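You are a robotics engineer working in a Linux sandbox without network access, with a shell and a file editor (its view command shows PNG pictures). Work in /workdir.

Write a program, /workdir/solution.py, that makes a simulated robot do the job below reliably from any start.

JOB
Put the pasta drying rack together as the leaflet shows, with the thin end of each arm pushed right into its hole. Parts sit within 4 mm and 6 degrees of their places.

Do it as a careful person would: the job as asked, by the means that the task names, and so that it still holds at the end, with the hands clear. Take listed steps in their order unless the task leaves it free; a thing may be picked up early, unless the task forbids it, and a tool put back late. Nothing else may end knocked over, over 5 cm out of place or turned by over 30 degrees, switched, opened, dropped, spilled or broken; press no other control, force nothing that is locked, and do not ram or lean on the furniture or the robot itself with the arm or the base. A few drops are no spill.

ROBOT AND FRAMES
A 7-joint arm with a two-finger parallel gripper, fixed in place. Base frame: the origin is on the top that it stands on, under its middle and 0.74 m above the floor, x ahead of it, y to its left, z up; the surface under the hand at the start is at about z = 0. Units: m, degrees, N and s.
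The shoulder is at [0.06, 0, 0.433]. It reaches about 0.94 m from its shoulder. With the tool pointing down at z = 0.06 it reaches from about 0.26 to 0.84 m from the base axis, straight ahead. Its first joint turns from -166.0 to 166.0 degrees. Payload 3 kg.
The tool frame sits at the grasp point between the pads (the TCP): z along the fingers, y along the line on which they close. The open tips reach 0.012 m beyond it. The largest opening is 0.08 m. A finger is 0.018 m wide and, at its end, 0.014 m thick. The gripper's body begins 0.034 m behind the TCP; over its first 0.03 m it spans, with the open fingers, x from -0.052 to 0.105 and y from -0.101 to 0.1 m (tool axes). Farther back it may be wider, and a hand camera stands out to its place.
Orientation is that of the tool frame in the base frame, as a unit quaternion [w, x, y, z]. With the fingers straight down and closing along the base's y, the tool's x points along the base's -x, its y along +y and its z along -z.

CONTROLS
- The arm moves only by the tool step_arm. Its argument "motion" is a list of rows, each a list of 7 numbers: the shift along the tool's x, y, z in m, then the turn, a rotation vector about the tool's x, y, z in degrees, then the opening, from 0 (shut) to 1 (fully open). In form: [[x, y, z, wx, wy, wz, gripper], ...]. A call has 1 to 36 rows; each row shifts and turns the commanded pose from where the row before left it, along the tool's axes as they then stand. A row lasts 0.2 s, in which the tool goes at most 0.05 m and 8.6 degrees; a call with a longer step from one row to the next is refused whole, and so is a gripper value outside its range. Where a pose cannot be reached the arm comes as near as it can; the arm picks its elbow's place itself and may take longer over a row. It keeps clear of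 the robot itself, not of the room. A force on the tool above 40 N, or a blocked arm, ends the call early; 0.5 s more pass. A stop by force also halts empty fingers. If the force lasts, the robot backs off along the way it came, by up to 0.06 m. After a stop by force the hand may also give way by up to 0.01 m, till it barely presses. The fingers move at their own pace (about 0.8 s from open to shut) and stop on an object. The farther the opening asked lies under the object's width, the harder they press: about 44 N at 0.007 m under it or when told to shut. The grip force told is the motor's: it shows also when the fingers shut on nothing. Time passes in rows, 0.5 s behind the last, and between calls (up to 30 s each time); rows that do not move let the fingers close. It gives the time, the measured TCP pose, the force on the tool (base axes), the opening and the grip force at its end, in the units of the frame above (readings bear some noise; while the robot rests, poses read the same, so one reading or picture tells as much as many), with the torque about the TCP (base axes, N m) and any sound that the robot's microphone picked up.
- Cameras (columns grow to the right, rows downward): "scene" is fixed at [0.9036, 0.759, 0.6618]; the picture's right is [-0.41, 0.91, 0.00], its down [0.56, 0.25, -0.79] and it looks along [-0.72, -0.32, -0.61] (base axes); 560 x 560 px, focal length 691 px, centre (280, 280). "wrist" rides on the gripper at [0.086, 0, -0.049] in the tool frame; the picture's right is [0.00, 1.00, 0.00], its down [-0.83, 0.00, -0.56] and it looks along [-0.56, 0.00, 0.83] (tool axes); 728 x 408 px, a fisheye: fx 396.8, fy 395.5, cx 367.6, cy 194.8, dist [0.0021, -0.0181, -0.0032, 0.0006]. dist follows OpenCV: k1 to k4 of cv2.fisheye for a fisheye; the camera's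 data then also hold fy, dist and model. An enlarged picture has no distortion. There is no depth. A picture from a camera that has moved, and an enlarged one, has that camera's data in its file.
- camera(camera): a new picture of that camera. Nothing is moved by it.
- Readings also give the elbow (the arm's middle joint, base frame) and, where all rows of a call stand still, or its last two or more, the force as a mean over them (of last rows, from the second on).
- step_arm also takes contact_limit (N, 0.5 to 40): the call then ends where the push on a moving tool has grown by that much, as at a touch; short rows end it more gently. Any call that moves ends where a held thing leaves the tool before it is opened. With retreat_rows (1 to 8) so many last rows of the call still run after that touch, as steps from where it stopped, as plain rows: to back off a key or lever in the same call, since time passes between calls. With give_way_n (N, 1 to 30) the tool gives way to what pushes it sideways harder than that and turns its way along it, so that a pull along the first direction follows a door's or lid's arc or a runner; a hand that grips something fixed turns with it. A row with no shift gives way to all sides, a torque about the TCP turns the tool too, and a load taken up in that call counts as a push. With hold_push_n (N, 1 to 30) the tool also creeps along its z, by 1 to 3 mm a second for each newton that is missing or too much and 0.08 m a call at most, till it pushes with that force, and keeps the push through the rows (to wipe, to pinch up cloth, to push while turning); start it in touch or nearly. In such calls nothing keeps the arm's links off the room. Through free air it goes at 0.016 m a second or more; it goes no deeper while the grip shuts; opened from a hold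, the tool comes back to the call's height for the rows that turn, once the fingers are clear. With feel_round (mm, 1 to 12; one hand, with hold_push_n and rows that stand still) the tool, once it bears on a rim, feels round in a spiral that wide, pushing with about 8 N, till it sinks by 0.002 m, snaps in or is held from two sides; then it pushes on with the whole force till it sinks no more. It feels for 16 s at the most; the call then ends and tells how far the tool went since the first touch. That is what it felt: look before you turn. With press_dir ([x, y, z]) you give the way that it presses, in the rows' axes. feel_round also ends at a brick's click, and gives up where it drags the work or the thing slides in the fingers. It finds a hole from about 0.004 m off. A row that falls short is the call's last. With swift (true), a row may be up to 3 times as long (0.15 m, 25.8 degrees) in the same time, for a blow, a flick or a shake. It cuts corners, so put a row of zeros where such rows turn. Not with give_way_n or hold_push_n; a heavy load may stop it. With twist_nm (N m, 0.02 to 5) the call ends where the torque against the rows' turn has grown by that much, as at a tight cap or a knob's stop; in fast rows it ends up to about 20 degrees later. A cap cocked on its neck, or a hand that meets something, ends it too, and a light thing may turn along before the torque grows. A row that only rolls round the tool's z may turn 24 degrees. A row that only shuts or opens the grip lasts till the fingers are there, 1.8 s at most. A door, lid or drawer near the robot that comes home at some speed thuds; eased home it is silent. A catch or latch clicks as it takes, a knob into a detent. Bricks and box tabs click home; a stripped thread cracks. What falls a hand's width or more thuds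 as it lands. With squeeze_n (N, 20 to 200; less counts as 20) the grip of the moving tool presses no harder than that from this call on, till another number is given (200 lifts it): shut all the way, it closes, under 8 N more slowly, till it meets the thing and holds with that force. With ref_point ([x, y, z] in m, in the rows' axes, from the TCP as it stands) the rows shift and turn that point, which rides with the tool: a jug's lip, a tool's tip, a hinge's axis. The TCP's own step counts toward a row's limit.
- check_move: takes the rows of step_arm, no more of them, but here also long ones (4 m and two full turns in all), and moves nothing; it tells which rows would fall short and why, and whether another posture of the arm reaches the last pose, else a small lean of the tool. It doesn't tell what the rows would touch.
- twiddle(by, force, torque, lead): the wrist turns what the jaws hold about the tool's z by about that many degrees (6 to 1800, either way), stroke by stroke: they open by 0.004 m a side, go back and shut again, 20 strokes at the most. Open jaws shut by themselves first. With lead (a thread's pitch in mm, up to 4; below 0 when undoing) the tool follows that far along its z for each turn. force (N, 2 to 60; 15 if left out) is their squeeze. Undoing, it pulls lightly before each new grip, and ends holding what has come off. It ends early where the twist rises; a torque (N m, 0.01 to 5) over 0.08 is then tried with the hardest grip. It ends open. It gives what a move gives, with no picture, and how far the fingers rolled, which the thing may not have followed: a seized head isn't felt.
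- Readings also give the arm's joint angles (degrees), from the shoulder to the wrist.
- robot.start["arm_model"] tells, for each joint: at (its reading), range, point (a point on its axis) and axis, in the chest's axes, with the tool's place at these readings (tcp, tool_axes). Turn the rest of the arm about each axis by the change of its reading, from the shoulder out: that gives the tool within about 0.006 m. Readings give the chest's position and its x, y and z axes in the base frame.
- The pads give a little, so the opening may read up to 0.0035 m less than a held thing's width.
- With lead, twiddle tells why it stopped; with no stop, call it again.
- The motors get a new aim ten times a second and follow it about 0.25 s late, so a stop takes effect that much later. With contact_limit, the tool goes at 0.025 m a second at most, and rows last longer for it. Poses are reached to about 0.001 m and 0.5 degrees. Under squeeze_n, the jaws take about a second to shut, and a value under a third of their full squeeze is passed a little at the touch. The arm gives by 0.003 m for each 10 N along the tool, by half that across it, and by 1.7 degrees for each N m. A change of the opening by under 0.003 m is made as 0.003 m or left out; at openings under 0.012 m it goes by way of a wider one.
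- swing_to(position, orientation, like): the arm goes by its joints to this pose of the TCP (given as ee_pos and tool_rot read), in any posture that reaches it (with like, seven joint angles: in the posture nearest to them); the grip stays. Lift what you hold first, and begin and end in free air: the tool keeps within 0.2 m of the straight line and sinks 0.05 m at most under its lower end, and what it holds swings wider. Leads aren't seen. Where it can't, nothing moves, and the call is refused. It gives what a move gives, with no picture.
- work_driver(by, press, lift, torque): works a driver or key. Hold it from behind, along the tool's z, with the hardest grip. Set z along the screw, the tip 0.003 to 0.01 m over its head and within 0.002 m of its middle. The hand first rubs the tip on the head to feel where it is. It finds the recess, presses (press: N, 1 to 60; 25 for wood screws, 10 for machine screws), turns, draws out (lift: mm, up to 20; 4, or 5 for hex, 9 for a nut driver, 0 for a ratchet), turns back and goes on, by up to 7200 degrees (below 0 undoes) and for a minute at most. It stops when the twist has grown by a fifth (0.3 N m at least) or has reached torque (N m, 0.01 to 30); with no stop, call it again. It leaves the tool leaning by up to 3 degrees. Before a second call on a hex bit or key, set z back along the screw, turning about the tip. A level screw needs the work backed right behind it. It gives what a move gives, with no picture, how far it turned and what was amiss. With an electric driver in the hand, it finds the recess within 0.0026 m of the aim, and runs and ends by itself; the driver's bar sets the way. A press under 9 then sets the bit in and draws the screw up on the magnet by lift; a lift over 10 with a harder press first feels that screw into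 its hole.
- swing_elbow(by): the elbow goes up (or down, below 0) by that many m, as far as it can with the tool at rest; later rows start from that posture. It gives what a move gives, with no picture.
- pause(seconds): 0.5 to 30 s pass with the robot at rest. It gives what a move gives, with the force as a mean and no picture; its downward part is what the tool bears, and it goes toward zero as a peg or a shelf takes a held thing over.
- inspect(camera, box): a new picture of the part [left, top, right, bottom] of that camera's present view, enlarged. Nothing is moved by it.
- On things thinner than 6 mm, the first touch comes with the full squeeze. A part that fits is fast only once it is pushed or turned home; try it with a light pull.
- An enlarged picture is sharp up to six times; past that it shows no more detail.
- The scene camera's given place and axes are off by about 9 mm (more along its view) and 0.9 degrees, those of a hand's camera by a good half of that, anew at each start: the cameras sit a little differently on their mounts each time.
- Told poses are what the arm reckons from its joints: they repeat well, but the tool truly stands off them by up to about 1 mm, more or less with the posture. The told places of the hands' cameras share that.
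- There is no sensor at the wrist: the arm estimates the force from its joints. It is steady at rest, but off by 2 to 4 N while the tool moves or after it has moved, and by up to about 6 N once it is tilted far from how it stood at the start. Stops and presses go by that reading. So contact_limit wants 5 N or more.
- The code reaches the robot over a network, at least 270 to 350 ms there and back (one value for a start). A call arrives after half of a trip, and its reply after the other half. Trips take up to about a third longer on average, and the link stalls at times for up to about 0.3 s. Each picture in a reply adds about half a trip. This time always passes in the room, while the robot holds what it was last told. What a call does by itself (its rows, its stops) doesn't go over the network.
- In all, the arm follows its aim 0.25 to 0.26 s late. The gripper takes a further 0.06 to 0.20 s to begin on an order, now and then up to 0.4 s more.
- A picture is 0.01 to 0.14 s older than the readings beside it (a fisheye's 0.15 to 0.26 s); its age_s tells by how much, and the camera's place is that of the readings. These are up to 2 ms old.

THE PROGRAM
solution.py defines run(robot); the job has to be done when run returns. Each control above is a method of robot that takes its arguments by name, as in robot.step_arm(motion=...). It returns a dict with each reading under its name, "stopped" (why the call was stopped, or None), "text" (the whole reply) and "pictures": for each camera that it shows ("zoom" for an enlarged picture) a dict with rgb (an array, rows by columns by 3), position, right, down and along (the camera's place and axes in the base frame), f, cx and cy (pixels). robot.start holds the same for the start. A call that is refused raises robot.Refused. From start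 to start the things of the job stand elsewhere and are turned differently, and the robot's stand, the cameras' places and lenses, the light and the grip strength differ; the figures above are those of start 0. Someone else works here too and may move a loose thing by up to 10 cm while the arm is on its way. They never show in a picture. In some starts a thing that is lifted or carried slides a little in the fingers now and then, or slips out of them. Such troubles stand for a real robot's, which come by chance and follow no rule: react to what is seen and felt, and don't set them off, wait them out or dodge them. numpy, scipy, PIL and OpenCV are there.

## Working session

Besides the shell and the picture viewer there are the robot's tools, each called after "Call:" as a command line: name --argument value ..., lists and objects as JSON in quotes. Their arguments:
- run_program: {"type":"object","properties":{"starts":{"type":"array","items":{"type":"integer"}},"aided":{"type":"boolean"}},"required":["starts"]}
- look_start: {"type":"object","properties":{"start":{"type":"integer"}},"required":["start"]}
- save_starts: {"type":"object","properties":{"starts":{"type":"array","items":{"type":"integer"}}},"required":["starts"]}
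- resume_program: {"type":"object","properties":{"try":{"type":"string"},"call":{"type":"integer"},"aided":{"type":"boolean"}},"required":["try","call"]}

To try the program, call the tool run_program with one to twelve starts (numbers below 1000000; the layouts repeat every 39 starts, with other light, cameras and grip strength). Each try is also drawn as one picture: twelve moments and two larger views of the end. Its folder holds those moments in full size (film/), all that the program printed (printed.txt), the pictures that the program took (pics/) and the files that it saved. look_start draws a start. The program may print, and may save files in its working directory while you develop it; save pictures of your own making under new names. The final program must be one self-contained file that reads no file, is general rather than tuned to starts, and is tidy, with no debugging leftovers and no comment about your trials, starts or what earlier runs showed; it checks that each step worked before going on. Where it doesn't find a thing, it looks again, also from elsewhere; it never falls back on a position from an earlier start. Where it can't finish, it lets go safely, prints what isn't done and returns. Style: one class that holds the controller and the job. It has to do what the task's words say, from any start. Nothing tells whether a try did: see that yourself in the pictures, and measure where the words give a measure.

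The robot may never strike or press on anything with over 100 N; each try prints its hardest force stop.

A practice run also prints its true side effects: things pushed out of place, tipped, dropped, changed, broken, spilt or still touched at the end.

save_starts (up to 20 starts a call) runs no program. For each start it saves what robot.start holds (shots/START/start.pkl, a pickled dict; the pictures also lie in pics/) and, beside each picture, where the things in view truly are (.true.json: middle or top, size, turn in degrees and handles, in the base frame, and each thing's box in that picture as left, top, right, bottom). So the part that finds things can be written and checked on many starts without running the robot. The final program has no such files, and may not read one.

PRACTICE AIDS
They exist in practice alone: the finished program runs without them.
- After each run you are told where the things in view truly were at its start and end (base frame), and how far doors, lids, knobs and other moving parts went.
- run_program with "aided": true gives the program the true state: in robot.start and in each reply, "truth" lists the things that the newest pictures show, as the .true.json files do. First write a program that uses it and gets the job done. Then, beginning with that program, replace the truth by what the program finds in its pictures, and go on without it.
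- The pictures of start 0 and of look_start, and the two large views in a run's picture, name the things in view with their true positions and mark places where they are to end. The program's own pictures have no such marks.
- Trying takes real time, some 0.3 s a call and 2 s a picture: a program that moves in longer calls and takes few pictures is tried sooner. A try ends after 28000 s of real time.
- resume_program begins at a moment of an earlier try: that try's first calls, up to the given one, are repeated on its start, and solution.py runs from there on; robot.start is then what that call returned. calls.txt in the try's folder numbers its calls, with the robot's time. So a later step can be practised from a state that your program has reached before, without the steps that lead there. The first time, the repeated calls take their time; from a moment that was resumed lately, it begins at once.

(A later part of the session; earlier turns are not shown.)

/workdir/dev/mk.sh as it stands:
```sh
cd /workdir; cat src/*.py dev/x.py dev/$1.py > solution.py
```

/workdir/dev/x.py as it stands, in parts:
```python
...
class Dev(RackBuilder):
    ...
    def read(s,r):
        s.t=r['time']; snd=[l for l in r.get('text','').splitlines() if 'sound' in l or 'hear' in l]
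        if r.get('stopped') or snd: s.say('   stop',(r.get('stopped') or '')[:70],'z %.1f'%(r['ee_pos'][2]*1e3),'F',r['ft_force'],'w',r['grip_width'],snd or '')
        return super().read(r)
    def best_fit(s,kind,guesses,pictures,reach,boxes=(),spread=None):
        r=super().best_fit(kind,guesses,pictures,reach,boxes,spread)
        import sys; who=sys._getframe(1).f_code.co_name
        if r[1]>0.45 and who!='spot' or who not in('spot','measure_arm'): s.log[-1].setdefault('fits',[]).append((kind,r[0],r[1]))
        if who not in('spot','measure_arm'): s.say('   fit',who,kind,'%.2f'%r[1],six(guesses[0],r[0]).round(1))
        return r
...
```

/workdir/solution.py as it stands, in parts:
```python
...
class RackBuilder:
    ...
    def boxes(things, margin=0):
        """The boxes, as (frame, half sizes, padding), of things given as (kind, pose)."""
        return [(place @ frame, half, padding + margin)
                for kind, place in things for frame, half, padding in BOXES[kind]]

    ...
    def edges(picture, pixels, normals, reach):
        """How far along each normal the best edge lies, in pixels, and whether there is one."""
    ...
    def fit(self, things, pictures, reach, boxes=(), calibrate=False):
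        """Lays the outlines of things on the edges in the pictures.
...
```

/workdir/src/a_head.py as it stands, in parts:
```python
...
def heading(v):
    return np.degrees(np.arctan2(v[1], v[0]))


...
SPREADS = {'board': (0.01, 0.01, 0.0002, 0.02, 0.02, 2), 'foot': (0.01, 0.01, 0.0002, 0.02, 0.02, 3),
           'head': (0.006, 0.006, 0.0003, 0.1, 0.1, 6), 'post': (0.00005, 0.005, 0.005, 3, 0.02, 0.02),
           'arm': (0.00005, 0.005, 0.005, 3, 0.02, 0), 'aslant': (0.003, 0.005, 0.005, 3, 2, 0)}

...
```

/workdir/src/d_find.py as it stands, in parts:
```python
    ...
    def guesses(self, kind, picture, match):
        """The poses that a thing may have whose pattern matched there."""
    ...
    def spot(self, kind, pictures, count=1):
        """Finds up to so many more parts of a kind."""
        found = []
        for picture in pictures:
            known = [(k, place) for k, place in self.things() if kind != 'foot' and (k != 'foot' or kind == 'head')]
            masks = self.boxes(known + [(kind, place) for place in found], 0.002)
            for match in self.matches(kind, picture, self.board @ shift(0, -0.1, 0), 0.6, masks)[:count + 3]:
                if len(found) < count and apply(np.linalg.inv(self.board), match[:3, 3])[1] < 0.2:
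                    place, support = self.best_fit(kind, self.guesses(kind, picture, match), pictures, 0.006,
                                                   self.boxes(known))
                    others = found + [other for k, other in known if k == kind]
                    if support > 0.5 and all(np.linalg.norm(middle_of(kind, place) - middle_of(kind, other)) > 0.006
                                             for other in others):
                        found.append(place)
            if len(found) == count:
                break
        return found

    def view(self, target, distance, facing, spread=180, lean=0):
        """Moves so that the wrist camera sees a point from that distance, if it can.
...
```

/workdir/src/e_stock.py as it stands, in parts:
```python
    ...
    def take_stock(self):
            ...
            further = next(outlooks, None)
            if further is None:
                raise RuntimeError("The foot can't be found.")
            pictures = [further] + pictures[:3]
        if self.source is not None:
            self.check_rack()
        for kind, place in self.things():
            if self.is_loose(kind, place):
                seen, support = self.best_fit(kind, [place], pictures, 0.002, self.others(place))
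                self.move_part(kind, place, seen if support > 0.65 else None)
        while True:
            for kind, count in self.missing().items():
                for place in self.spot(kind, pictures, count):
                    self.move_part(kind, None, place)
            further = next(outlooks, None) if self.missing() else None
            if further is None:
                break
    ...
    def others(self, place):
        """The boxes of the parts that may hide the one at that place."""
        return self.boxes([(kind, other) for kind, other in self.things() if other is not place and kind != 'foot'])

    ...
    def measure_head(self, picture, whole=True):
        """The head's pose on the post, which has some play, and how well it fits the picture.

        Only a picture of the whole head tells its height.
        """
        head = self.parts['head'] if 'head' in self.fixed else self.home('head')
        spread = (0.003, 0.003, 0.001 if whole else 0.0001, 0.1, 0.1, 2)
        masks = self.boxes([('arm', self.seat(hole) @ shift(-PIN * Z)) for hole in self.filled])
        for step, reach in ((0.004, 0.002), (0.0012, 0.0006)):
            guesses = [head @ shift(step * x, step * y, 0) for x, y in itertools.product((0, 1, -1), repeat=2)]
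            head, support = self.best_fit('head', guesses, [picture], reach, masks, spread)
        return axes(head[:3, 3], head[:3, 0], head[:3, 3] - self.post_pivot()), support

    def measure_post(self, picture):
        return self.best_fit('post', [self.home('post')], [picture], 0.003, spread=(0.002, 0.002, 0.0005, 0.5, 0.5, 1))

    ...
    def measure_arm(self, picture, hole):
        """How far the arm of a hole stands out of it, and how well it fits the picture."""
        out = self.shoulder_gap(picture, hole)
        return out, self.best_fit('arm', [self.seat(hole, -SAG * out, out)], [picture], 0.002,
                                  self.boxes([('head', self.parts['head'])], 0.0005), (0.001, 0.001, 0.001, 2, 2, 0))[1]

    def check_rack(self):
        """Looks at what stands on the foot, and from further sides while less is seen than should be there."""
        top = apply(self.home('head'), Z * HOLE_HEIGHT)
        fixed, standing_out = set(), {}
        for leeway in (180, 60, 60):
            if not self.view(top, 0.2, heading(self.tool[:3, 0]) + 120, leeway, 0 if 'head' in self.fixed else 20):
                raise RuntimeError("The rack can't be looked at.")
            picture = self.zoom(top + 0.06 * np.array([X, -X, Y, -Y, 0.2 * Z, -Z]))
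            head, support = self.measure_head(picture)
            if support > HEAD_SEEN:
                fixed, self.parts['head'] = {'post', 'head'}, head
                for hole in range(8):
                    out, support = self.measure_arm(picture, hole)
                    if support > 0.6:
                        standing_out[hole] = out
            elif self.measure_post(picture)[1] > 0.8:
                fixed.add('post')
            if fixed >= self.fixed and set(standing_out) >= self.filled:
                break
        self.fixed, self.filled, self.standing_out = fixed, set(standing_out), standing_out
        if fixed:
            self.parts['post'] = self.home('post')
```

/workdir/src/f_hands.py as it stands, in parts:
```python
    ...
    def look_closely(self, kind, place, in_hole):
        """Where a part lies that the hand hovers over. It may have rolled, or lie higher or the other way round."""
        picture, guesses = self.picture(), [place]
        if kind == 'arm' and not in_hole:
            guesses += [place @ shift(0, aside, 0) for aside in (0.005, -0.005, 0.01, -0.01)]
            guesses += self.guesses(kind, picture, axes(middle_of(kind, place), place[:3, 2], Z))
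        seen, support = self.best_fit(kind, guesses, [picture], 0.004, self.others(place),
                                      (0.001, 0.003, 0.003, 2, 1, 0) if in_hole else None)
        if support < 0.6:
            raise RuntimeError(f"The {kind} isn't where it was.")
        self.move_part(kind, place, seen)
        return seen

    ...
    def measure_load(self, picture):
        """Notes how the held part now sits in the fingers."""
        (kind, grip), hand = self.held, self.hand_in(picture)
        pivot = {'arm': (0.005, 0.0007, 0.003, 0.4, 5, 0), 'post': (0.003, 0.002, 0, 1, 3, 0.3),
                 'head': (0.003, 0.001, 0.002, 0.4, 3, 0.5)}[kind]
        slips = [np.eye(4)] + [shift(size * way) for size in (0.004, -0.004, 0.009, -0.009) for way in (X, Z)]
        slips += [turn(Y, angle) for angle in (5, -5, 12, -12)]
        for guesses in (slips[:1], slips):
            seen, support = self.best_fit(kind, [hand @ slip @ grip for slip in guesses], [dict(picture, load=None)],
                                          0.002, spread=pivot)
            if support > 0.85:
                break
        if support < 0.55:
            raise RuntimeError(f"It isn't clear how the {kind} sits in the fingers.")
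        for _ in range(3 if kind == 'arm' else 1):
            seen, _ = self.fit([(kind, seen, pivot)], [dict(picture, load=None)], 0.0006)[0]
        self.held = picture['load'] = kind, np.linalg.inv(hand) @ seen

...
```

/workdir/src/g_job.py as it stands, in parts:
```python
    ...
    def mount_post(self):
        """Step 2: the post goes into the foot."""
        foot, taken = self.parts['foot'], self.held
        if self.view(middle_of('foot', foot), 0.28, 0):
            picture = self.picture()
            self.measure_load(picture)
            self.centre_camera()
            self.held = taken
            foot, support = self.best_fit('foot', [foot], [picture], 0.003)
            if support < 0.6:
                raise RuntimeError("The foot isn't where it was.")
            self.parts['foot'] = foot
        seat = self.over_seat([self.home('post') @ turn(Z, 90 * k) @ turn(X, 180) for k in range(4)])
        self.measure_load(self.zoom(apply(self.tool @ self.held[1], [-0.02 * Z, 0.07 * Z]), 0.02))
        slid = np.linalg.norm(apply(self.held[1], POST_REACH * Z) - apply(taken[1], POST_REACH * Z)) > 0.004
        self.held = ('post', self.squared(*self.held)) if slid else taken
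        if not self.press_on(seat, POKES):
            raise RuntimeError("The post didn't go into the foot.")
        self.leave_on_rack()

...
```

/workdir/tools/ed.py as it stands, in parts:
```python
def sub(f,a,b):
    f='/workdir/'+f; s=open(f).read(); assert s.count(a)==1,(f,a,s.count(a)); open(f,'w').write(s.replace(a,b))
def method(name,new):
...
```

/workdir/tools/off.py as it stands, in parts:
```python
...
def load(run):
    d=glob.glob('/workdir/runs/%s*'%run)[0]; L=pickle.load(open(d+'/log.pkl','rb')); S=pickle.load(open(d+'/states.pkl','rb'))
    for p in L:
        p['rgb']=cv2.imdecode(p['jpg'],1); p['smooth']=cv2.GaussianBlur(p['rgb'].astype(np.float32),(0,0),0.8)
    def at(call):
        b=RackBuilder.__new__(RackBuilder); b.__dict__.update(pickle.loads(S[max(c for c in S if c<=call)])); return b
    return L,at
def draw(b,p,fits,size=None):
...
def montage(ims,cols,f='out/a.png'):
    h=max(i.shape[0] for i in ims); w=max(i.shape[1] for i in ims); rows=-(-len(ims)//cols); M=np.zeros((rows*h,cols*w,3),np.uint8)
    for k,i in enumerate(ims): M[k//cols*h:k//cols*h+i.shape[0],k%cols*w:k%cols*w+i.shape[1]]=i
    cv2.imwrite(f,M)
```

```bash
cd /workdir; cat > /tmp/e3.py <<'EOF'
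exec(open('/workdir/tools/ed.py').read())
method('leeway','''
    def fit_lying(self, kind, guesses, pictures, reach, boxes=()):
        """The best fit of a loose part: flat on what is known to be under it, or else at any height and slope."""
        if kind not in ('post', 'arm'):
            return self.best_fit(kind, guesses, pictures, reach, SPREADS[kind], boxes)
        flat = self.best_fit(kind, [guess for guess in guesses if abs(guess[2, 2]) < 0.02], pictures, reach,
                             SPREADS[kind], boxes)
        free = flat if flat[1] > 0.8 else self.best_fit(kind, guesses, pictures, reach, SPREADS['aslant'], boxes)
        return free if free[1] > flat[1] + 0.08 else flat
''')
method('best_fit','''
    def best_fit(self, kind, guesses, pictures, reach, spread, boxes=()):
        """The best fit from several guesses, the likeliest first, and how well it lies on edges."""
        fits = [self.fit([(kind, guess, spread)], pictures, reach, boxes)[0] for guess in guesses]
        return max(zip(fits, itertools.count()), key=lambda pair: pair[0][1] - 0.003 * pair[1],
                   default=[(None, 0)])[0]
''')
sub('src/d_find.py','''self.best_fit(kind, self.guesses(kind, picture, match), pictures, 0.006,
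                                                   self.boxes(known))''','''self.fit_lying(kind, self.guesses(kind, picture, match), pictures, 0.006,
                                                    self.boxes(known))''')
sub('src/e_stock.py',"self.best_fit(kind, [place], pictures, 0.002, self.others(place))","self.fit_lying(kind, [place], pictures, 0.002, self.others(place))")
sub('src/e_stock.py',"[picture], reach, masks, spread)","[picture], reach, spread, masks)")
sub('src/e_stock.py',"[picture], 0.003, spread=(0.002, 0.002, 0.0005, 0.5, 0.5, 1))","[picture], 0.003, (0.002, 0.002, 0.0005, 0.5, 0.5, 1))")
sub('src/e_stock.py','''[picture], 0.002,
                                  self.boxes([('head', self.parts['head'])], 0.0005), (0.001, 0.001, 0.001, 2, 2, 0))[1]''','''[picture], 0.002,
                                  SPREADS['in hole'], self.boxes([('head', self.parts['head'])], 0.0005))[1]''')
sub('src/a_head.py',"'aslant': (0.003, 0.005, 0.005, 3, 2, 0)}","'aslant': (0.004, 0.005, 0.005, 3, 2, 0),\n           'in hole': (0.001, 0.001, 0.001, 2, 2, 0)}")
sub('src/e_stock.py','''            if not self.view(top, 0.2, heading(self.tool[:3, 0]) + 120, leeway, 0 if 'head' in self.fixed else 20):
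                raise''','''            moved = self.view(top, 0.2, heading(self.tool[:3, 0]) + 120, leeway, 0 if 'head' in self.fixed else 20)
            if not moved and leeway == 180:
                raise''')
sub('src/f_hands.py','''        seen, support = self.best_fit(kind, guesses, [picture], 0.004, self.others(place),
                                      (0.001, 0.003, 0.003, 2, 1, 0) if in_hole else None)
''','''        seen, support = self.fit_lying(kind, guesses, [picture], 0.004, self.others(place))
''')
sub('src/f_hands.py',"0.002, spread=pivot)","0.002, pivot)")
sub('src/g_job.py',"self.best_fit('foot', [foot], [picture], 0.003)","self.fit_lying('foot', [foot], [picture], 0.003)")
sub('dev/x.py','''    def best_fit(s,kind,guesses,pictures,reach,boxes=(),spread=None):
        r=super().best_fit(kind,guesses,pictures,reach,boxes,spread)
        import sys; who=sys._getframe(1).f_code.co_name
''','''    def best_fit(s,kind,guesses,pictures,reach,spread,boxes=()):
        r=super().best_fit(kind,guesses,pictures,reach,spread,boxes)
        import sys; who=sys._getframe(1).f_code.co_name
        if who=='fit_lying': who=sys._getframe(2).f_code.co_name
        if r[0] is None or who=='measure_head' and reach>0.001: return r
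''')
EOF
python3 /tmp/e3.py; grep -n "best_fit\|fit_lying" src/*.py; sh dev/mk.sh full; python3 -m pyflakes solution.py 2>/dev/null | head; python3 -c "import solution"
```

```text
src/d_find.py:87:    def best_fit(self, kind, guesses, pictures, reach, spread, boxes=()):
src/d_find.py:93:    def fit_lying(self, kind, guesses, pictures, reach, boxes=()):
src/d_find.py:96:            return self.best_fit(kind, guesses, pictures, reach, SPREADS[kind], boxes)
src/d_find.py:97:        flat = self.best_fit(kind, [guess for guess in guesses if abs(guess[2, 2]) < 0.02], pictures, reach,
src/d_find.py:99:        free = flat if flat[1] > 0.8 else self.best_fit(kind, guesses, pictures, reach, SPREADS['aslant'], boxes)
src/d_find.py:110:                    place, support = self.fit_lying(kind, self.guesses(kind, picture, match), pictures, 0.006,
src/e_stock.py:61:                seen, support = self.fit_lying(kind, [place], pictures, 0.002, self.others(place))
src/e_stock.py:101:            head, support = self.best_fit('head', guesses, [picture], reach, spread, masks)
src/e_stock.py:105:        return self.best_fit('post', [self.home('post')], [picture], 0.003, (0.002, 0.002, 0.0005, 0.5, 0.5, 1))
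src/e_stock.py:126:        return out, self.best_fit('arm', [self.seat(hole, -SAG * out, out)], [picture], 0.002,
src/f_hands.py:48:        seen, support = self.fit_lying(kind, guesses, [picture], 0.004, self.others(place))
src/f_hands.py:107:            seen, support = self.best_fit(kind, [hand @ slip @ grip for slip in guesses], [dict(picture, load=None)],
src/g_job.py:38:            foot, support = self.fit_lying('foot', [foot], [picture], 0.003)
```

Call:
run_program --starts '[25,73,39,49,42,51]' --aided true

```text
start 25: the program ran to its end; ended at 450 s after 215 calls; force stops 0; side effects: none; picture: runs/022_start25/film.png
truly, at the start (base frame, m): rack foot middle [0.255, 0.353, 0.029], turned -89.0 degrees; rack post middle [0.406, 0.526, 0.025], turned 0.0 degrees; rack head middle [0.416, 0.193, 0.036], turned -130.0 degrees; rack arm middle [0.257, 0.498, 0.029], turned -179.0 degrees; rack arm middle [0.256, 0.543, 0.029], turned -179.0 degrees; rack arm middle [0.255, 0.587, 0.029], turned -179.0 degrees; rack arm middle [0.254, 0.632, 0.029], turned -179.0 degrees; rack arm middle [0.262, 0.208, 0.029], turned -179.0 degrees; rack arm middle [0.263, 0.163, 0.029], turned -179.0 degrees; rack arm middle [0.264, 0.118, 0.029], turned -179.0 degrees; rack arm middle [0.265, 0.073, 0.029], turned -179.0 degrees; drying rack board middle [0.305, 0.354, 0.014], turned -89.0 degrees
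truly, at the end (base frame, m): rack foot middle [0.255, 0.353, 0.029], turned -89.0 degrees; rack post middle [0.255, 0.353, 0.136], turned -179.0 degrees; rack head middle [0.254, 0.353, 0.25], turned -89.0 degrees; rack arm middle [0.156, 0.352, 0.262], turned -180.0 degrees; rack arm middle [0.325, 0.285, 0.262], turned -44.0 degrees; rack arm middle [0.254, 0.451, 0.262], turned 90.0 degrees; rack arm middle [0.188, 0.281, 0.262], turned -132.0 degrees; rack arm middle [0.352, 0.354, 0.262], turned 1.0 degrees; rack arm middle [0.256, 0.255, 0.262], turned -89.0 degrees; rack arm middle [0.322, 0.424, 0.262], turned 46.0 degrees; rack arm middle [0.183, 0.421, 0.262], turned 136.0 degrees; drying rack board middle [0.305, 0.354, 0.014], turned -89.0 degrees
The rack is put together.
refused [17, 17, 17] calls 212 time 449.6 cpu 46

start 73: the program ran to its end; ended at 466 s after 215 calls; force stops 1, the hardest at 40 N; side effects: none; picture: runs/022_start73/film.png
truly, at the start (base frame, m): rack foot middle [0.517, 0.236, 0.029], turned 91.0 degrees; rack post middle [0.38, 0.41, 0.025], turned 82.0 degrees; rack head middle [0.746, 0.419, 0.036], turned -45.0 degrees; rack arm middle [0.406, 0.26, 0.029], turned -90.0 degrees; rack arm middle [0.361, 0.26, 0.029], turned -90.0 degrees; rack arm middle [0.316, 0.26, 0.029], turned -90.0 degrees; rack arm middle [0.271, 0.26, 0.029], turned -90.0 degrees; rack arm middle [0.696, 0.26, 0.029], turned -90.0 degrees; rack arm middle [0.741, 0.26, 0.029], turned -90.0 degrees; rack arm middle [0.786, 0.26, 0.029], turned -90.0 degrees; rack arm middle [0.831, 0.26, 0.029], turned -90.0 degrees; drying rack leaflet middle [0.3, 0.58, 0.133], turned 0.0 degrees; drying rack board middle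 [0.55, 0.305, 0.014], turned 0.0 degrees
truly, at the end (base frame, m): rack foot middle [0.517, 0.236, 0.029], turned 91.0 degrees; rack post middle [0.517, 0.236, 0.136], turned 91.0 degrees; rack head middle [0.517, 0.235, 0.25], turned -89.0 degrees; rack arm middle [0.448, 0.304, 0.262], turned 135.0 degrees; rack arm middle [0.587, 0.304, 0.262], turned 44.0 degrees; rack arm middle [0.588, 0.168, 0.262], turned -44.0 degrees; rack arm middle [0.45, 0.165, 0.262], turned -133.0 degrees; rack arm middle [0.518, 0.138, 0.262], turned -90.0 degrees; rack arm middle [0.419, 0.236, 0.262], turned 179.0 degrees; rack arm middle [0.615, 0.237, 0.262], turned 1.0 degrees; rack arm middle [0.515, 0.334, 0.262], turned 91.0 degrees; drying rack board middle [0.55, 0.305, 0.014], turned 0.0 degrees
The rack is put together.
refused [] calls 215 time 465.3 cpu 50

start 39: the program ran to its end; ended at 576 s after 256 calls; force stops 0; side effects: none; picture: runs/022_start39/film.png
truly, at the start (base frame, m): rack foot middle [0.246, 0.516, 0.029], turned -130.0 degrees; rack post middle [0.003, 0.489, 0.025], turned 136.0 degrees; rack head middle [0.132, 0.633, 0.036], turned -167.0 degrees; rack arm middle [0.13, 0.406, 0.029], turned -43.0 degrees; rack arm middle [0.1, 0.373, 0.029], turned -43.0 degrees; rack arm middle [0.069, 0.34, 0.029], turned -43.0 degrees; rack arm middle [0.038, 0.307, 0.029], turned -43.0 degrees; rack arm middle [0.328, 0.618, 0.029], turned -43.0 degrees; rack arm middle [0.359, 0.651, 0.029], turned -43.0 degrees; rack arm middle [0.389, 0.684, 0.029], turned -43.0 degrees; rack arm middle [0.42, 0.717, 0.029], turned -43.0 degrees; drying rack leaflet middle [-0.161, 0.589, 0.133], turned 45.0 degrees; drying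 rack board middle [0.196, 0.542, 0.014], turned 47.0 degrees
truly, at the end (base frame, m): rack foot middle [0.246, 0.516, 0.029], turned -130.0 degrees; rack post middle [0.246, 0.516, 0.136], turned 141.0 degrees; rack head middle [0.246, 0.516, 0.25], turned 141.0 degrees; rack arm middle [0.322, 0.455, 0.262], turned -38.0 degrees; rack arm middle [0.184, 0.44, 0.262], turned -129.0 degrees; rack arm middle [0.254, 0.418, 0.263], turned -86.0 degrees; rack arm middle [0.234, 0.613, 0.262], turned 98.0 degrees; rack arm middle [0.149, 0.507, 0.262], turned -175.0 degrees; rack arm middle [0.172, 0.579, 0.262], turned 139.0 degrees; rack arm middle [0.308, 0.591, 0.262], turned 51.0 degrees; rack arm middle [0.344, 0.526, 0.262], turned 6.0 degrees; drying rack board middle [0.196, 0.542, 0.014], turned 47.0 degrees
The rack is put together.
refused [17, 17, 17] calls 253 time 575.3 cpu 82

start 49: the program ran to its end; ended at 647 s after 232 calls; force stops 0; side effects: none; picture: runs/022_start49/film.png
truly, at the start (base frame, m): rack foot middle [0.594, 0.086, 0.029], turned -25.0 degrees; rack post middle [0.424, 0.247, 0.025], turned 89.0 degrees; rack head middle [0.705, 0.254, 0.036], turned 5.0 degrees; rack arm middle [0.455, 0.099, 0.029], turned -88.0 degrees; rack arm middle [0.41, 0.097, 0.029], turned -88.0 degrees; rack arm middle [0.365, 0.095, 0.029], turned -88.0 degrees; rack arm middle [0.32, 0.093, 0.029], turned -88.0 degrees; rack arm middle [0.745, 0.11, 0.029], turned -88.0 degrees; rack arm middle [0.79, 0.112, 0.029], turned -88.0 degrees; rack arm middle [0.835, 0.113, 0.029], turned -88.0 degrees; rack arm middle [0.88, 0.115, 0.029], turned -88.0 degrees; drying rack leaflet middle [0.31, 0.432, 0.133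], turned 0.0 degrees; drying rack board middle [0.598, 0.149, 0.014], turned 2.0 degrees; green t-shirt middle [0.691, 0.433, 0.032], its own corners (two of the hem, then the upper outer ends) [[0.696, 0.354, 0.001], [0.687, 0.426, 0.001], [0.789, 0.482, 0.001], [0.614, 0.378, 0.001]], the middle of its top edge [0.713, 0.517, 0.005], 21% lying open
truly, at the end (base frame, m): rack foot middle [0.594, 0.086, 0.029], turned -25.0 degrees; rack post middle [0.594, 0.086, 0.136], turned 65.0 degrees; rack head middle [0.594, 0.086, 0.25], turned -25.0 degrees; rack arm middle [0.505, 0.127, 0.262], turned 155.0 degrees; rack arm middle [0.562, 0.178, 0.262], turned 109.0 degrees; rack arm middle [0.686, 0.119, 0.262], turned 20.0 degrees; rack arm middle [0.628, -0.006, 0.262], turned -69.0 degrees; rack arm middle [0.682, 0.043, 0.262], turned -26.0 degrees; rack arm middle [0.551, -0.002, 0.262], turned -116.0 degrees; rack arm middle [0.635, 0.175, 0.262], turned 66.0 degrees; rack arm middle [0.503, 0.052, 0.262], turned -160.0 degrees; drying rack board middle [0.598, 0.149, 0.014], turned 2.0 degrees
The rack is put together.
refused [18, 18, 18] calls 229 time 646.6 cpu 243

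start 42: the program ran to its end; ended at 897 s after 401 calls; force stops 1, the hardest at 40 N; side effects: none; picture: runs/022_start42/film.png
truly, at the start (base frame, m): rack foot middle [0.61, 0.153, 0.029], turned -2.0 degrees; rack post middle [0.445, 0.314, 0.025], turned 81.0 degrees; rack head middle [0.644, 0.322, 0.036], turned -141.0 degrees; rack arm middle [0.465, 0.164, 0.029], turned -92.0 degrees; rack arm middle [0.42, 0.165, 0.029], turned -92.0 degrees; rack arm middle [0.375, 0.167, 0.029], turned -92.0 degrees; rack arm middle [0.33, 0.169, 0.029], turned -92.0 degrees; rack arm middle [0.755, 0.153, 0.029], turned -92.0 degrees; rack arm middle [0.8, 0.152, 0.029], turned -92.0 degrees; rack arm middle [0.845, 0.15, 0.029], turned -92.0 degrees; rack arm middle [0.89, 0.148, 0.029], turned -92.0 degrees; drying rack leaflet middle [0.3, 0.48, 0.133], turned 0.0 degrees; green t-shirt middle [0.691, 0.483, 0.032], its own corners (two of the hem, then the upper outer ends) [[0.695, 0.404, 0.001], [0.687, 0.476, 0.001], [0.789, 0.532, 0.001], [0.614, 0.428, 0.001]], the middle of its top edge [0.713, 0.567, 0.005], 21% lying open; drying rack board middle [0.611, 0.203, 0.014], turned -2.0 degrees
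truly, at the end (base frame, m): rack foot middle [0.61, 0.153, 0.029], turned -2.0 degrees; rack post middle [0.61, 0.154, 0.136], turned 88.0 degrees; rack head middle [0.61, 0.153, 0.25], turned 178.0 degrees; rack arm middle [0.607, 0.055, 0.262], turned -92.0 degrees; rack arm middle [0.513, 0.157, 0.262], turned 178.0 degrees; rack arm middle [0.545, 0.226, 0.262], turned 132.0 degrees; rack arm middle [0.538, 0.087, 0.262], turned -137.0 degrees; rack arm middle [0.708, 0.149, 0.262], turned -3.0 degrees; rack arm middle [0.615, 0.251, 0.262], turned 87.0 degrees; rack arm middle [0.678, 0.082, 0.262], turned -46.0 degrees; rack arm middle [0.68, 0.221, 0.262], turned 45.0 degrees; drying rack board middle [0.612, 0.203, 0.014], turned -2.0 degrees
[35] Something is in the way to the head.
[182] Something is in the way to the arm.
[251] The arm isn't between the fingers as it should be.
[306] No loose arm can be taken.
[325] Something is in the way to the arm.
[345] Something is in the way to the arm.
[365] Something is in the way to the arm.
The rack is put together.
refused [214] calls 400 time 896.1 cpu 173

start 51: the program ran to its end; ended at 746 s after 351 calls; force stops 1, the hardest at 40 N; side effects: none; picture: runs/022_start51/film.png
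truly, at the start (base frame, m): rack foot middle [0.26, 0.536, 0.029], turned 49.0 degrees; rack post middle [0.032, 0.509, 0.025], turned 135.0 degrees; rack head middle [0.209, 0.709, 0.036], turned -122.0 degrees; rack arm middle [0.161, 0.43, 0.029], turned -41.0 degrees; rack arm middle [0.132, 0.396, 0.029], turned -41.0 degrees; rack arm middle [0.102, 0.362, 0.029], turned -41.0 degrees; rack arm middle [0.073, 0.328, 0.029], turned -41.0 degrees; rack arm middle [0.352, 0.649, 0.029], turned -41.0 degrees; rack arm middle [0.381, 0.683, 0.029], turned -41.0 degrees; rack arm middle [0.411, 0.717, 0.029], turned -41.0 degrees; rack arm middle [0.441, 0.751, 0.029], turned -41.0 degrees
truly, at the end (base frame, m): rack foot middle [0.26, 0.536, 0.029], turned 49.0 degrees; rack post middle [0.26, 0.536, 0.136], turned 139.0 degrees; rack head middle [0.26, 0.536, 0.25], turned -131.0 degrees; rack arm middle [0.195, 0.462, 0.262], turned -132.0 degrees; rack arm middle [0.186, 0.599, 0.262], turned 140.0 degrees; rack arm middle [0.358, 0.543, 0.262], turned 5.0 degrees; rack arm middle [0.254, 0.634, 0.262], turned 94.0 degrees; rack arm middle [0.326, 0.608, 0.262], turned 47.0 degrees; rack arm middle [0.334, 0.472, 0.262], turned -41.0 degrees; rack arm middle [0.425, 0.313, 0.005], turned 49.0 degrees; rack arm middle [0.163, 0.529, 0.262], turned -176.0 degrees; drying rack board middle [0.222, 0.569, 0.014], turned 49.0 degrees
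[170] Something is in the way to the arm.
[233] Something is in the way to the arm.
[266] No loose arm can be taken.
[278] No loose arm can be taken.
[290] No loose arm can be taken.
[302] No loose arm can be taken.
[314] No loose arm can be taken.
[326] No loose arm can be taken.
[338] No loose arm can be taken.
[350] No loose arm can be taken.
Not done: 1 of the 8 arms are not seen right in their holes.
refused [] calls 351 time 745.7 cpu 108
```

```bash
cd /workdir; for n in 73 42 51; do echo "== $n"; grep -n -B3 -A1 "SETBACK\|stop .*above\|stop .*40\|sound" runs/022_start$n/trace.txt | grep -v "arm [0-7] out" | cut -c1-200 | head -70; done
```

```text
== 73
112-[166 365s p38]    plan [ 0.06 -0.32]>3 [-0.23 -0.04]>7
113-[166 365s p38] take_hold arm
114-[170 372s p39]    fit look_closely arm 0.92 [-0.   0.4 -1.5  0.2  0.   0. ]
115:[172 377s p39]    stop stopped in row 12: the force on the tool passed its limit at 40 N (the z 14.3 F [-0.5, -0.6, -0.5] w 0.0218 
116-[173 378s p39]    held True 0.0092 [61.  0. 30.  0. 72.  0.] [ 0.06 -0.32  0.01]
== 42
15-[29 60s p9] take_hold head
16-[32 65s p10]    fit look_closely head 0.92 [-0.9  0.3  0.  -0.   0.  -0.6]
17-[34 69s p10]    stop stopped in row 11: the force on the tool changed by as much as was ask z 71.1 F [0.5, -1.1, 3.2] w 0.0798 
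18:[35 71s p10] SETBACK Something is in the way to the head.
19-[35 71s p10] take_stock
--
129-[175 366s p40] take_hold arm
130-[179 375s p41]    fit look_closely arm 0.75 [-0.  -0.1 -0.6 -0.2  0.  -0. ]
131-[179 375s p41]    fit look_closely arm 0.85 [-3.8 -0.1 -0.5 -0.1  0.7 -0. ]
132:[181 380s p41]    stop stopped in row 12: the force on the tool passed its limit at 40 N (the z 14.4 F [-1.2, -1.0, 1.0] w 0.0221 
133:[182 381s p41] SETBACK Something is in the way to the arm.
134-[182 381s p41] take_stock
--
193-[242 543s p55] take_hold arm
194-[246 553s p56]    fit look_closely arm 0.80 [-0.   0.9  3.4 -0.1 -0.  -0. ]
195-[246 553s p56]    fit look_closely arm 0.82 [   0.2    0.6 -166.1  179.9   -0.     0.7]
196:[251 563s p56] SETBACK The arm isn't between the fingers as it should be.
197-[251 563s p56] take_stock
--
245-[306 682s p69]    plan [-0.18 -0.26]>5*
246-[306 682s p69] take_hold arm
247-[306 682s p69]    held False 0.0216 None [-0.18 -0.26 -0.  ]
248:[306 682s p69] SETBACK No loose arm can be taken.
249-[306 682s p69] take_stock
--
264-[322 716s p74]    fit look_closely arm 0.63 [-0.   1.7 -0.4  0.2  0.   0. ]
265-[322 716s p74]    fit look_closely arm 0.83 [-5.6  2.  -1.3  0.2 -1.2 -0. ]
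266-[324 721s p74]    stop stopped in row 12: the force on the tool changed by as much as was ask z 12.7 F [0.4, -1.3, 1.9] w 0.0221 
267:[325 723s p74] SETBACK Something is in the way to the arm.
268-[325 723s p74] take_stock
--
282-[342 761s p79]    fit look_closely arm 0.64 [-0.   1.4  0.2  0.2  0.  -0. ]
283-[342 761s p79]    fit look_closely arm 0.81 [-4.6  1.6 -0.5  0.3 -0.1  0. ]
284-[344 767s p79]    stop stopped in row 12: the force on the tool changed by as much as was ask z 12.9 F [-1.2, -2.9, 0.2] w 0.0223 
285:[345 769s p79] SETBACK Something is in the way to the arm.
286-[345 769s p79] take_stock
--
301-[362 814s p84]    fit look_closely arm 0.62 [-0.   1.5 -0.2 -0.   0.   0. ]
302-[362 814s p84]    fit look_closely arm 0.85 [-5.8  1.7 -1.   0.  -1.2 -0. ]
303-[364 819s p84]    stop stopped in row 12: the force on the tool changed by as much as was ask z 12.7 F [-0.2, -1.0, 1.1] w 0.0223 
304:[365 820s p84] SETBACK Something is in the way to the arm.
305-[365 820s p84] take_stock
== 51
102-[167 356s p36]    fit look_closely arm 0.76 [-0.  -0.6  0.2 -0.   0.   0. ]
103-[167 356s p36]    fit look_closely arm 0.94 [-3.5 -0.7  0.4 -0.   0.7 -0. ]
104-[169 362s p36]    stop stopped in row 12: the force on the tool changed by as much as was ask z 14.9 F [-0.7, -0.5, -0.6] w 0.022 
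105:[170 364s p36] SETBACK Something is in the way to the arm.
106-[170 364s p36] take_stock
--
161-[230 510s p50]    fit look_closely arm 0.80 [-0.   0.4 -1.3  0.1  0.   0. ]
162-[230 510s p50]    fit look_closely arm 0.93 [-2.9  0.3 -1.3  0.1  0.4  0. ]
163-[232 516s p50]    stop stopped in row 12: the force on the tool changed by as much as was ask z 14.8 F [-1.3, -0.1, -0.2] w 0.022 
164:[233 518s p50] SETBACK Something is in the way to the arm.
165-[233 518s p50] take_stock
--
181-[248 541s p54]    held False 0.0799 None [-0.06 -0.32  0.  ]
182-[248 541s p54] take_hold arm
183-[252 558s p55]    fit look_closely arm 0.81 [-0.  -2.  -0.2  0.2  0.  -0. ]
184:[254 563s p55]    stop stopped in row 12: the force on the tool passed its limit at 40 N (the z 14.7 F [-0.2, -0.7, -1.7] w 0.0221 
185-[255 564s p55]    held True 0.0092 [62.  0. 30.  0. 72.  0.] [-0.18 -0.26  0.01]
--
195-[266 590s p58]    plan [-0.06 -0.32]>5*
196-[266 590s p58] take_hold arm
197-[266 590s p58]    held False 0.0221 None [-0.06 -0.32  0.  ]
198:[266 590s p58] SETBACK No loose arm can be taken.
199-[266 590s p58] take_stock
--
212-[278 612s p62]    plan [-0.06 -0.32]>5*
213-[278 612s p62] take_hold arm
214-[278 612s p62]    held False 0.0799 None [-0.06 -0.32  0.  ]
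215:[278 612s p62] SETBACK No loose arm can be taken.
216-[278 612s p62] take_stock
--
229-[290 632s p66]    plan [-0.06 -0.32]>5*
230-[290 632s p66] take_hold arm
231-[290 632s p66]    held False 0.0799 None [-0.06 -0.32  0.  ]
232:[290 632s p66] SETBACK No loose arm can be taken.
233-[290 632s p66] take_stock
--
246-[302 655s p70]    plan [-0.06 -0.32]>5*
247-[302 655s p70] take_hold arm
248-[302 655s p70]    held False 0.0799 None [-0.06 -0.32  0.  ]
249:[302 655s p70] SETBACK No loose arm can be taken.
250-[302 655s p70] take_stock
--
263-[314 677s p74]    plan [-0.06 -0.32]>5*
264-[314 677s p74] take_hold arm
265-[314 677s p74]    held False 0.0799 None [-0.06 -0.32  0.  ]
266:[314 677s p74] SETBACK No loose arm can be taken.
267-[314 677s p74] take_stock
--
280-[326 698s p78]    plan [-0.06 -0.32]>5*
281-[326 698s p78] take_hold arm
282-[326 698s p78]    held False 0.0799 None [-0.06 -0.32  0.  ]
283:[326 698s p78] SETBACK No loose arm can be taken.
284-[326 698s p78] take_stock
--
297-[338 720s p82]    plan [-0.06 -0.32]>5*
298-[338 720s p82] take_hold arm
299-[338 720s p82]    held False 0.0799 None [-0.06 -0.32  0.  ]
300:[338 720s p82] SETBACK No loose arm can be taken.
301-[338 720s p82] take_stock
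--
314-[350 742s p86]    plan [-0.06 -0.32]>5*
315-[350 742s p86] take_hold arm
316-[350 742s p86]    held False 0.0799 None [-0.06 -0.32  0.  ]
317:[350 742s p86] SETBACK No loose arm can be taken.
318-[350 742s p86] give_up
```

View /workdir/runs/022_start51/film.png

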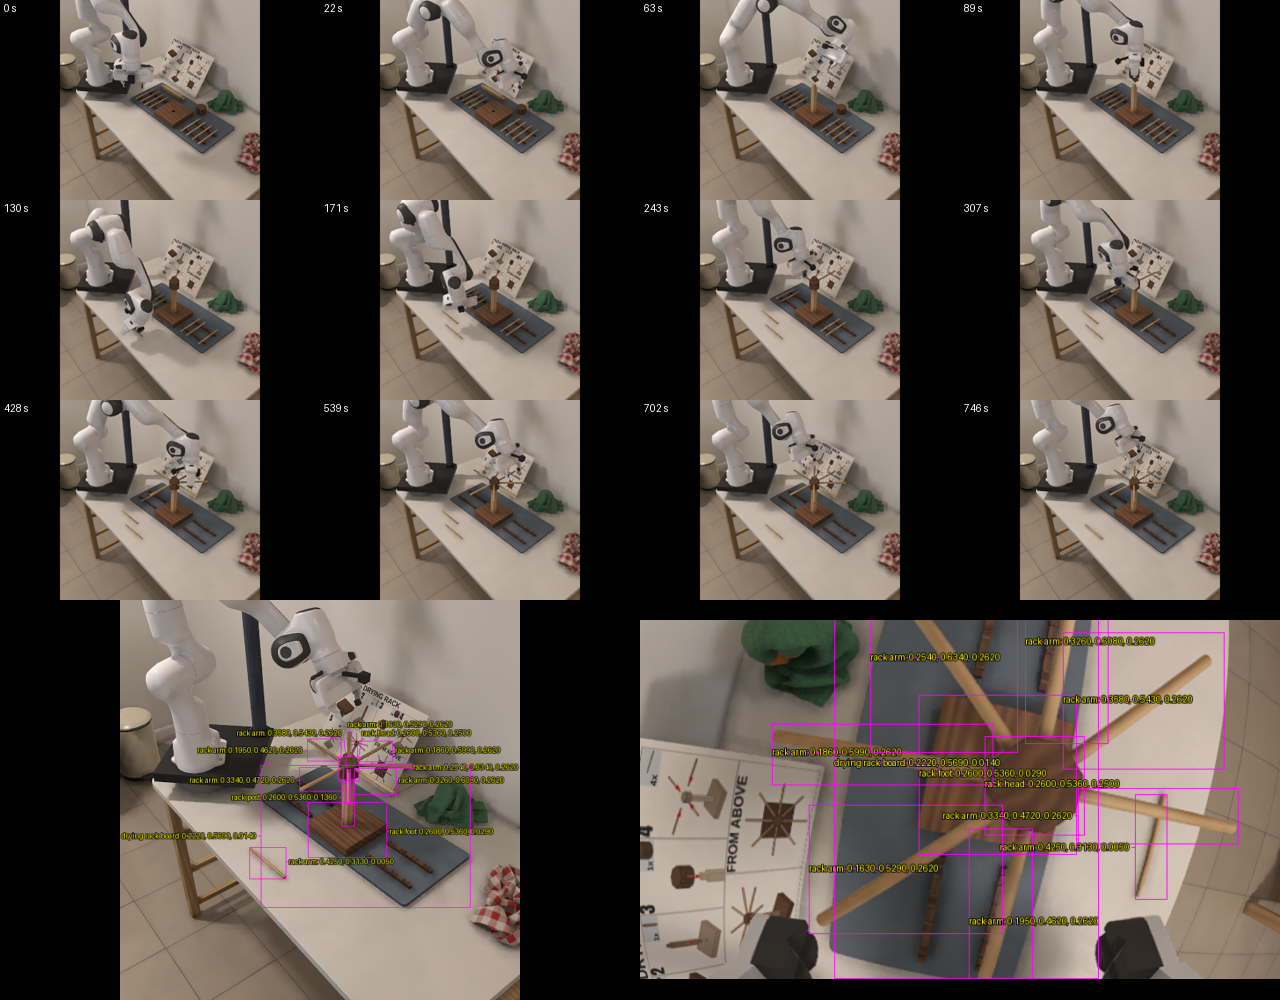

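```bash
cd /workdir; python3 - <<'EOF'
exec(open('tools/off.py').read())
ims=[]
for run,i in (('022_start42',41),('022_start42',74),('022_start51',36),('022_start51',50),('022_start42',56),('022_start42',10)):
    L,at=load(run); p=L[i-1]; b=at(p['call']); b.mount=p['mount']
    im=draw(b,p,p['fits'][:1],816); ims.append(im[:,450:1050] if i!=10 else cv2.resize(im[:,300:1200],(600,544)))
montage(ims,3)
EOF
```

```text
(no output)
```

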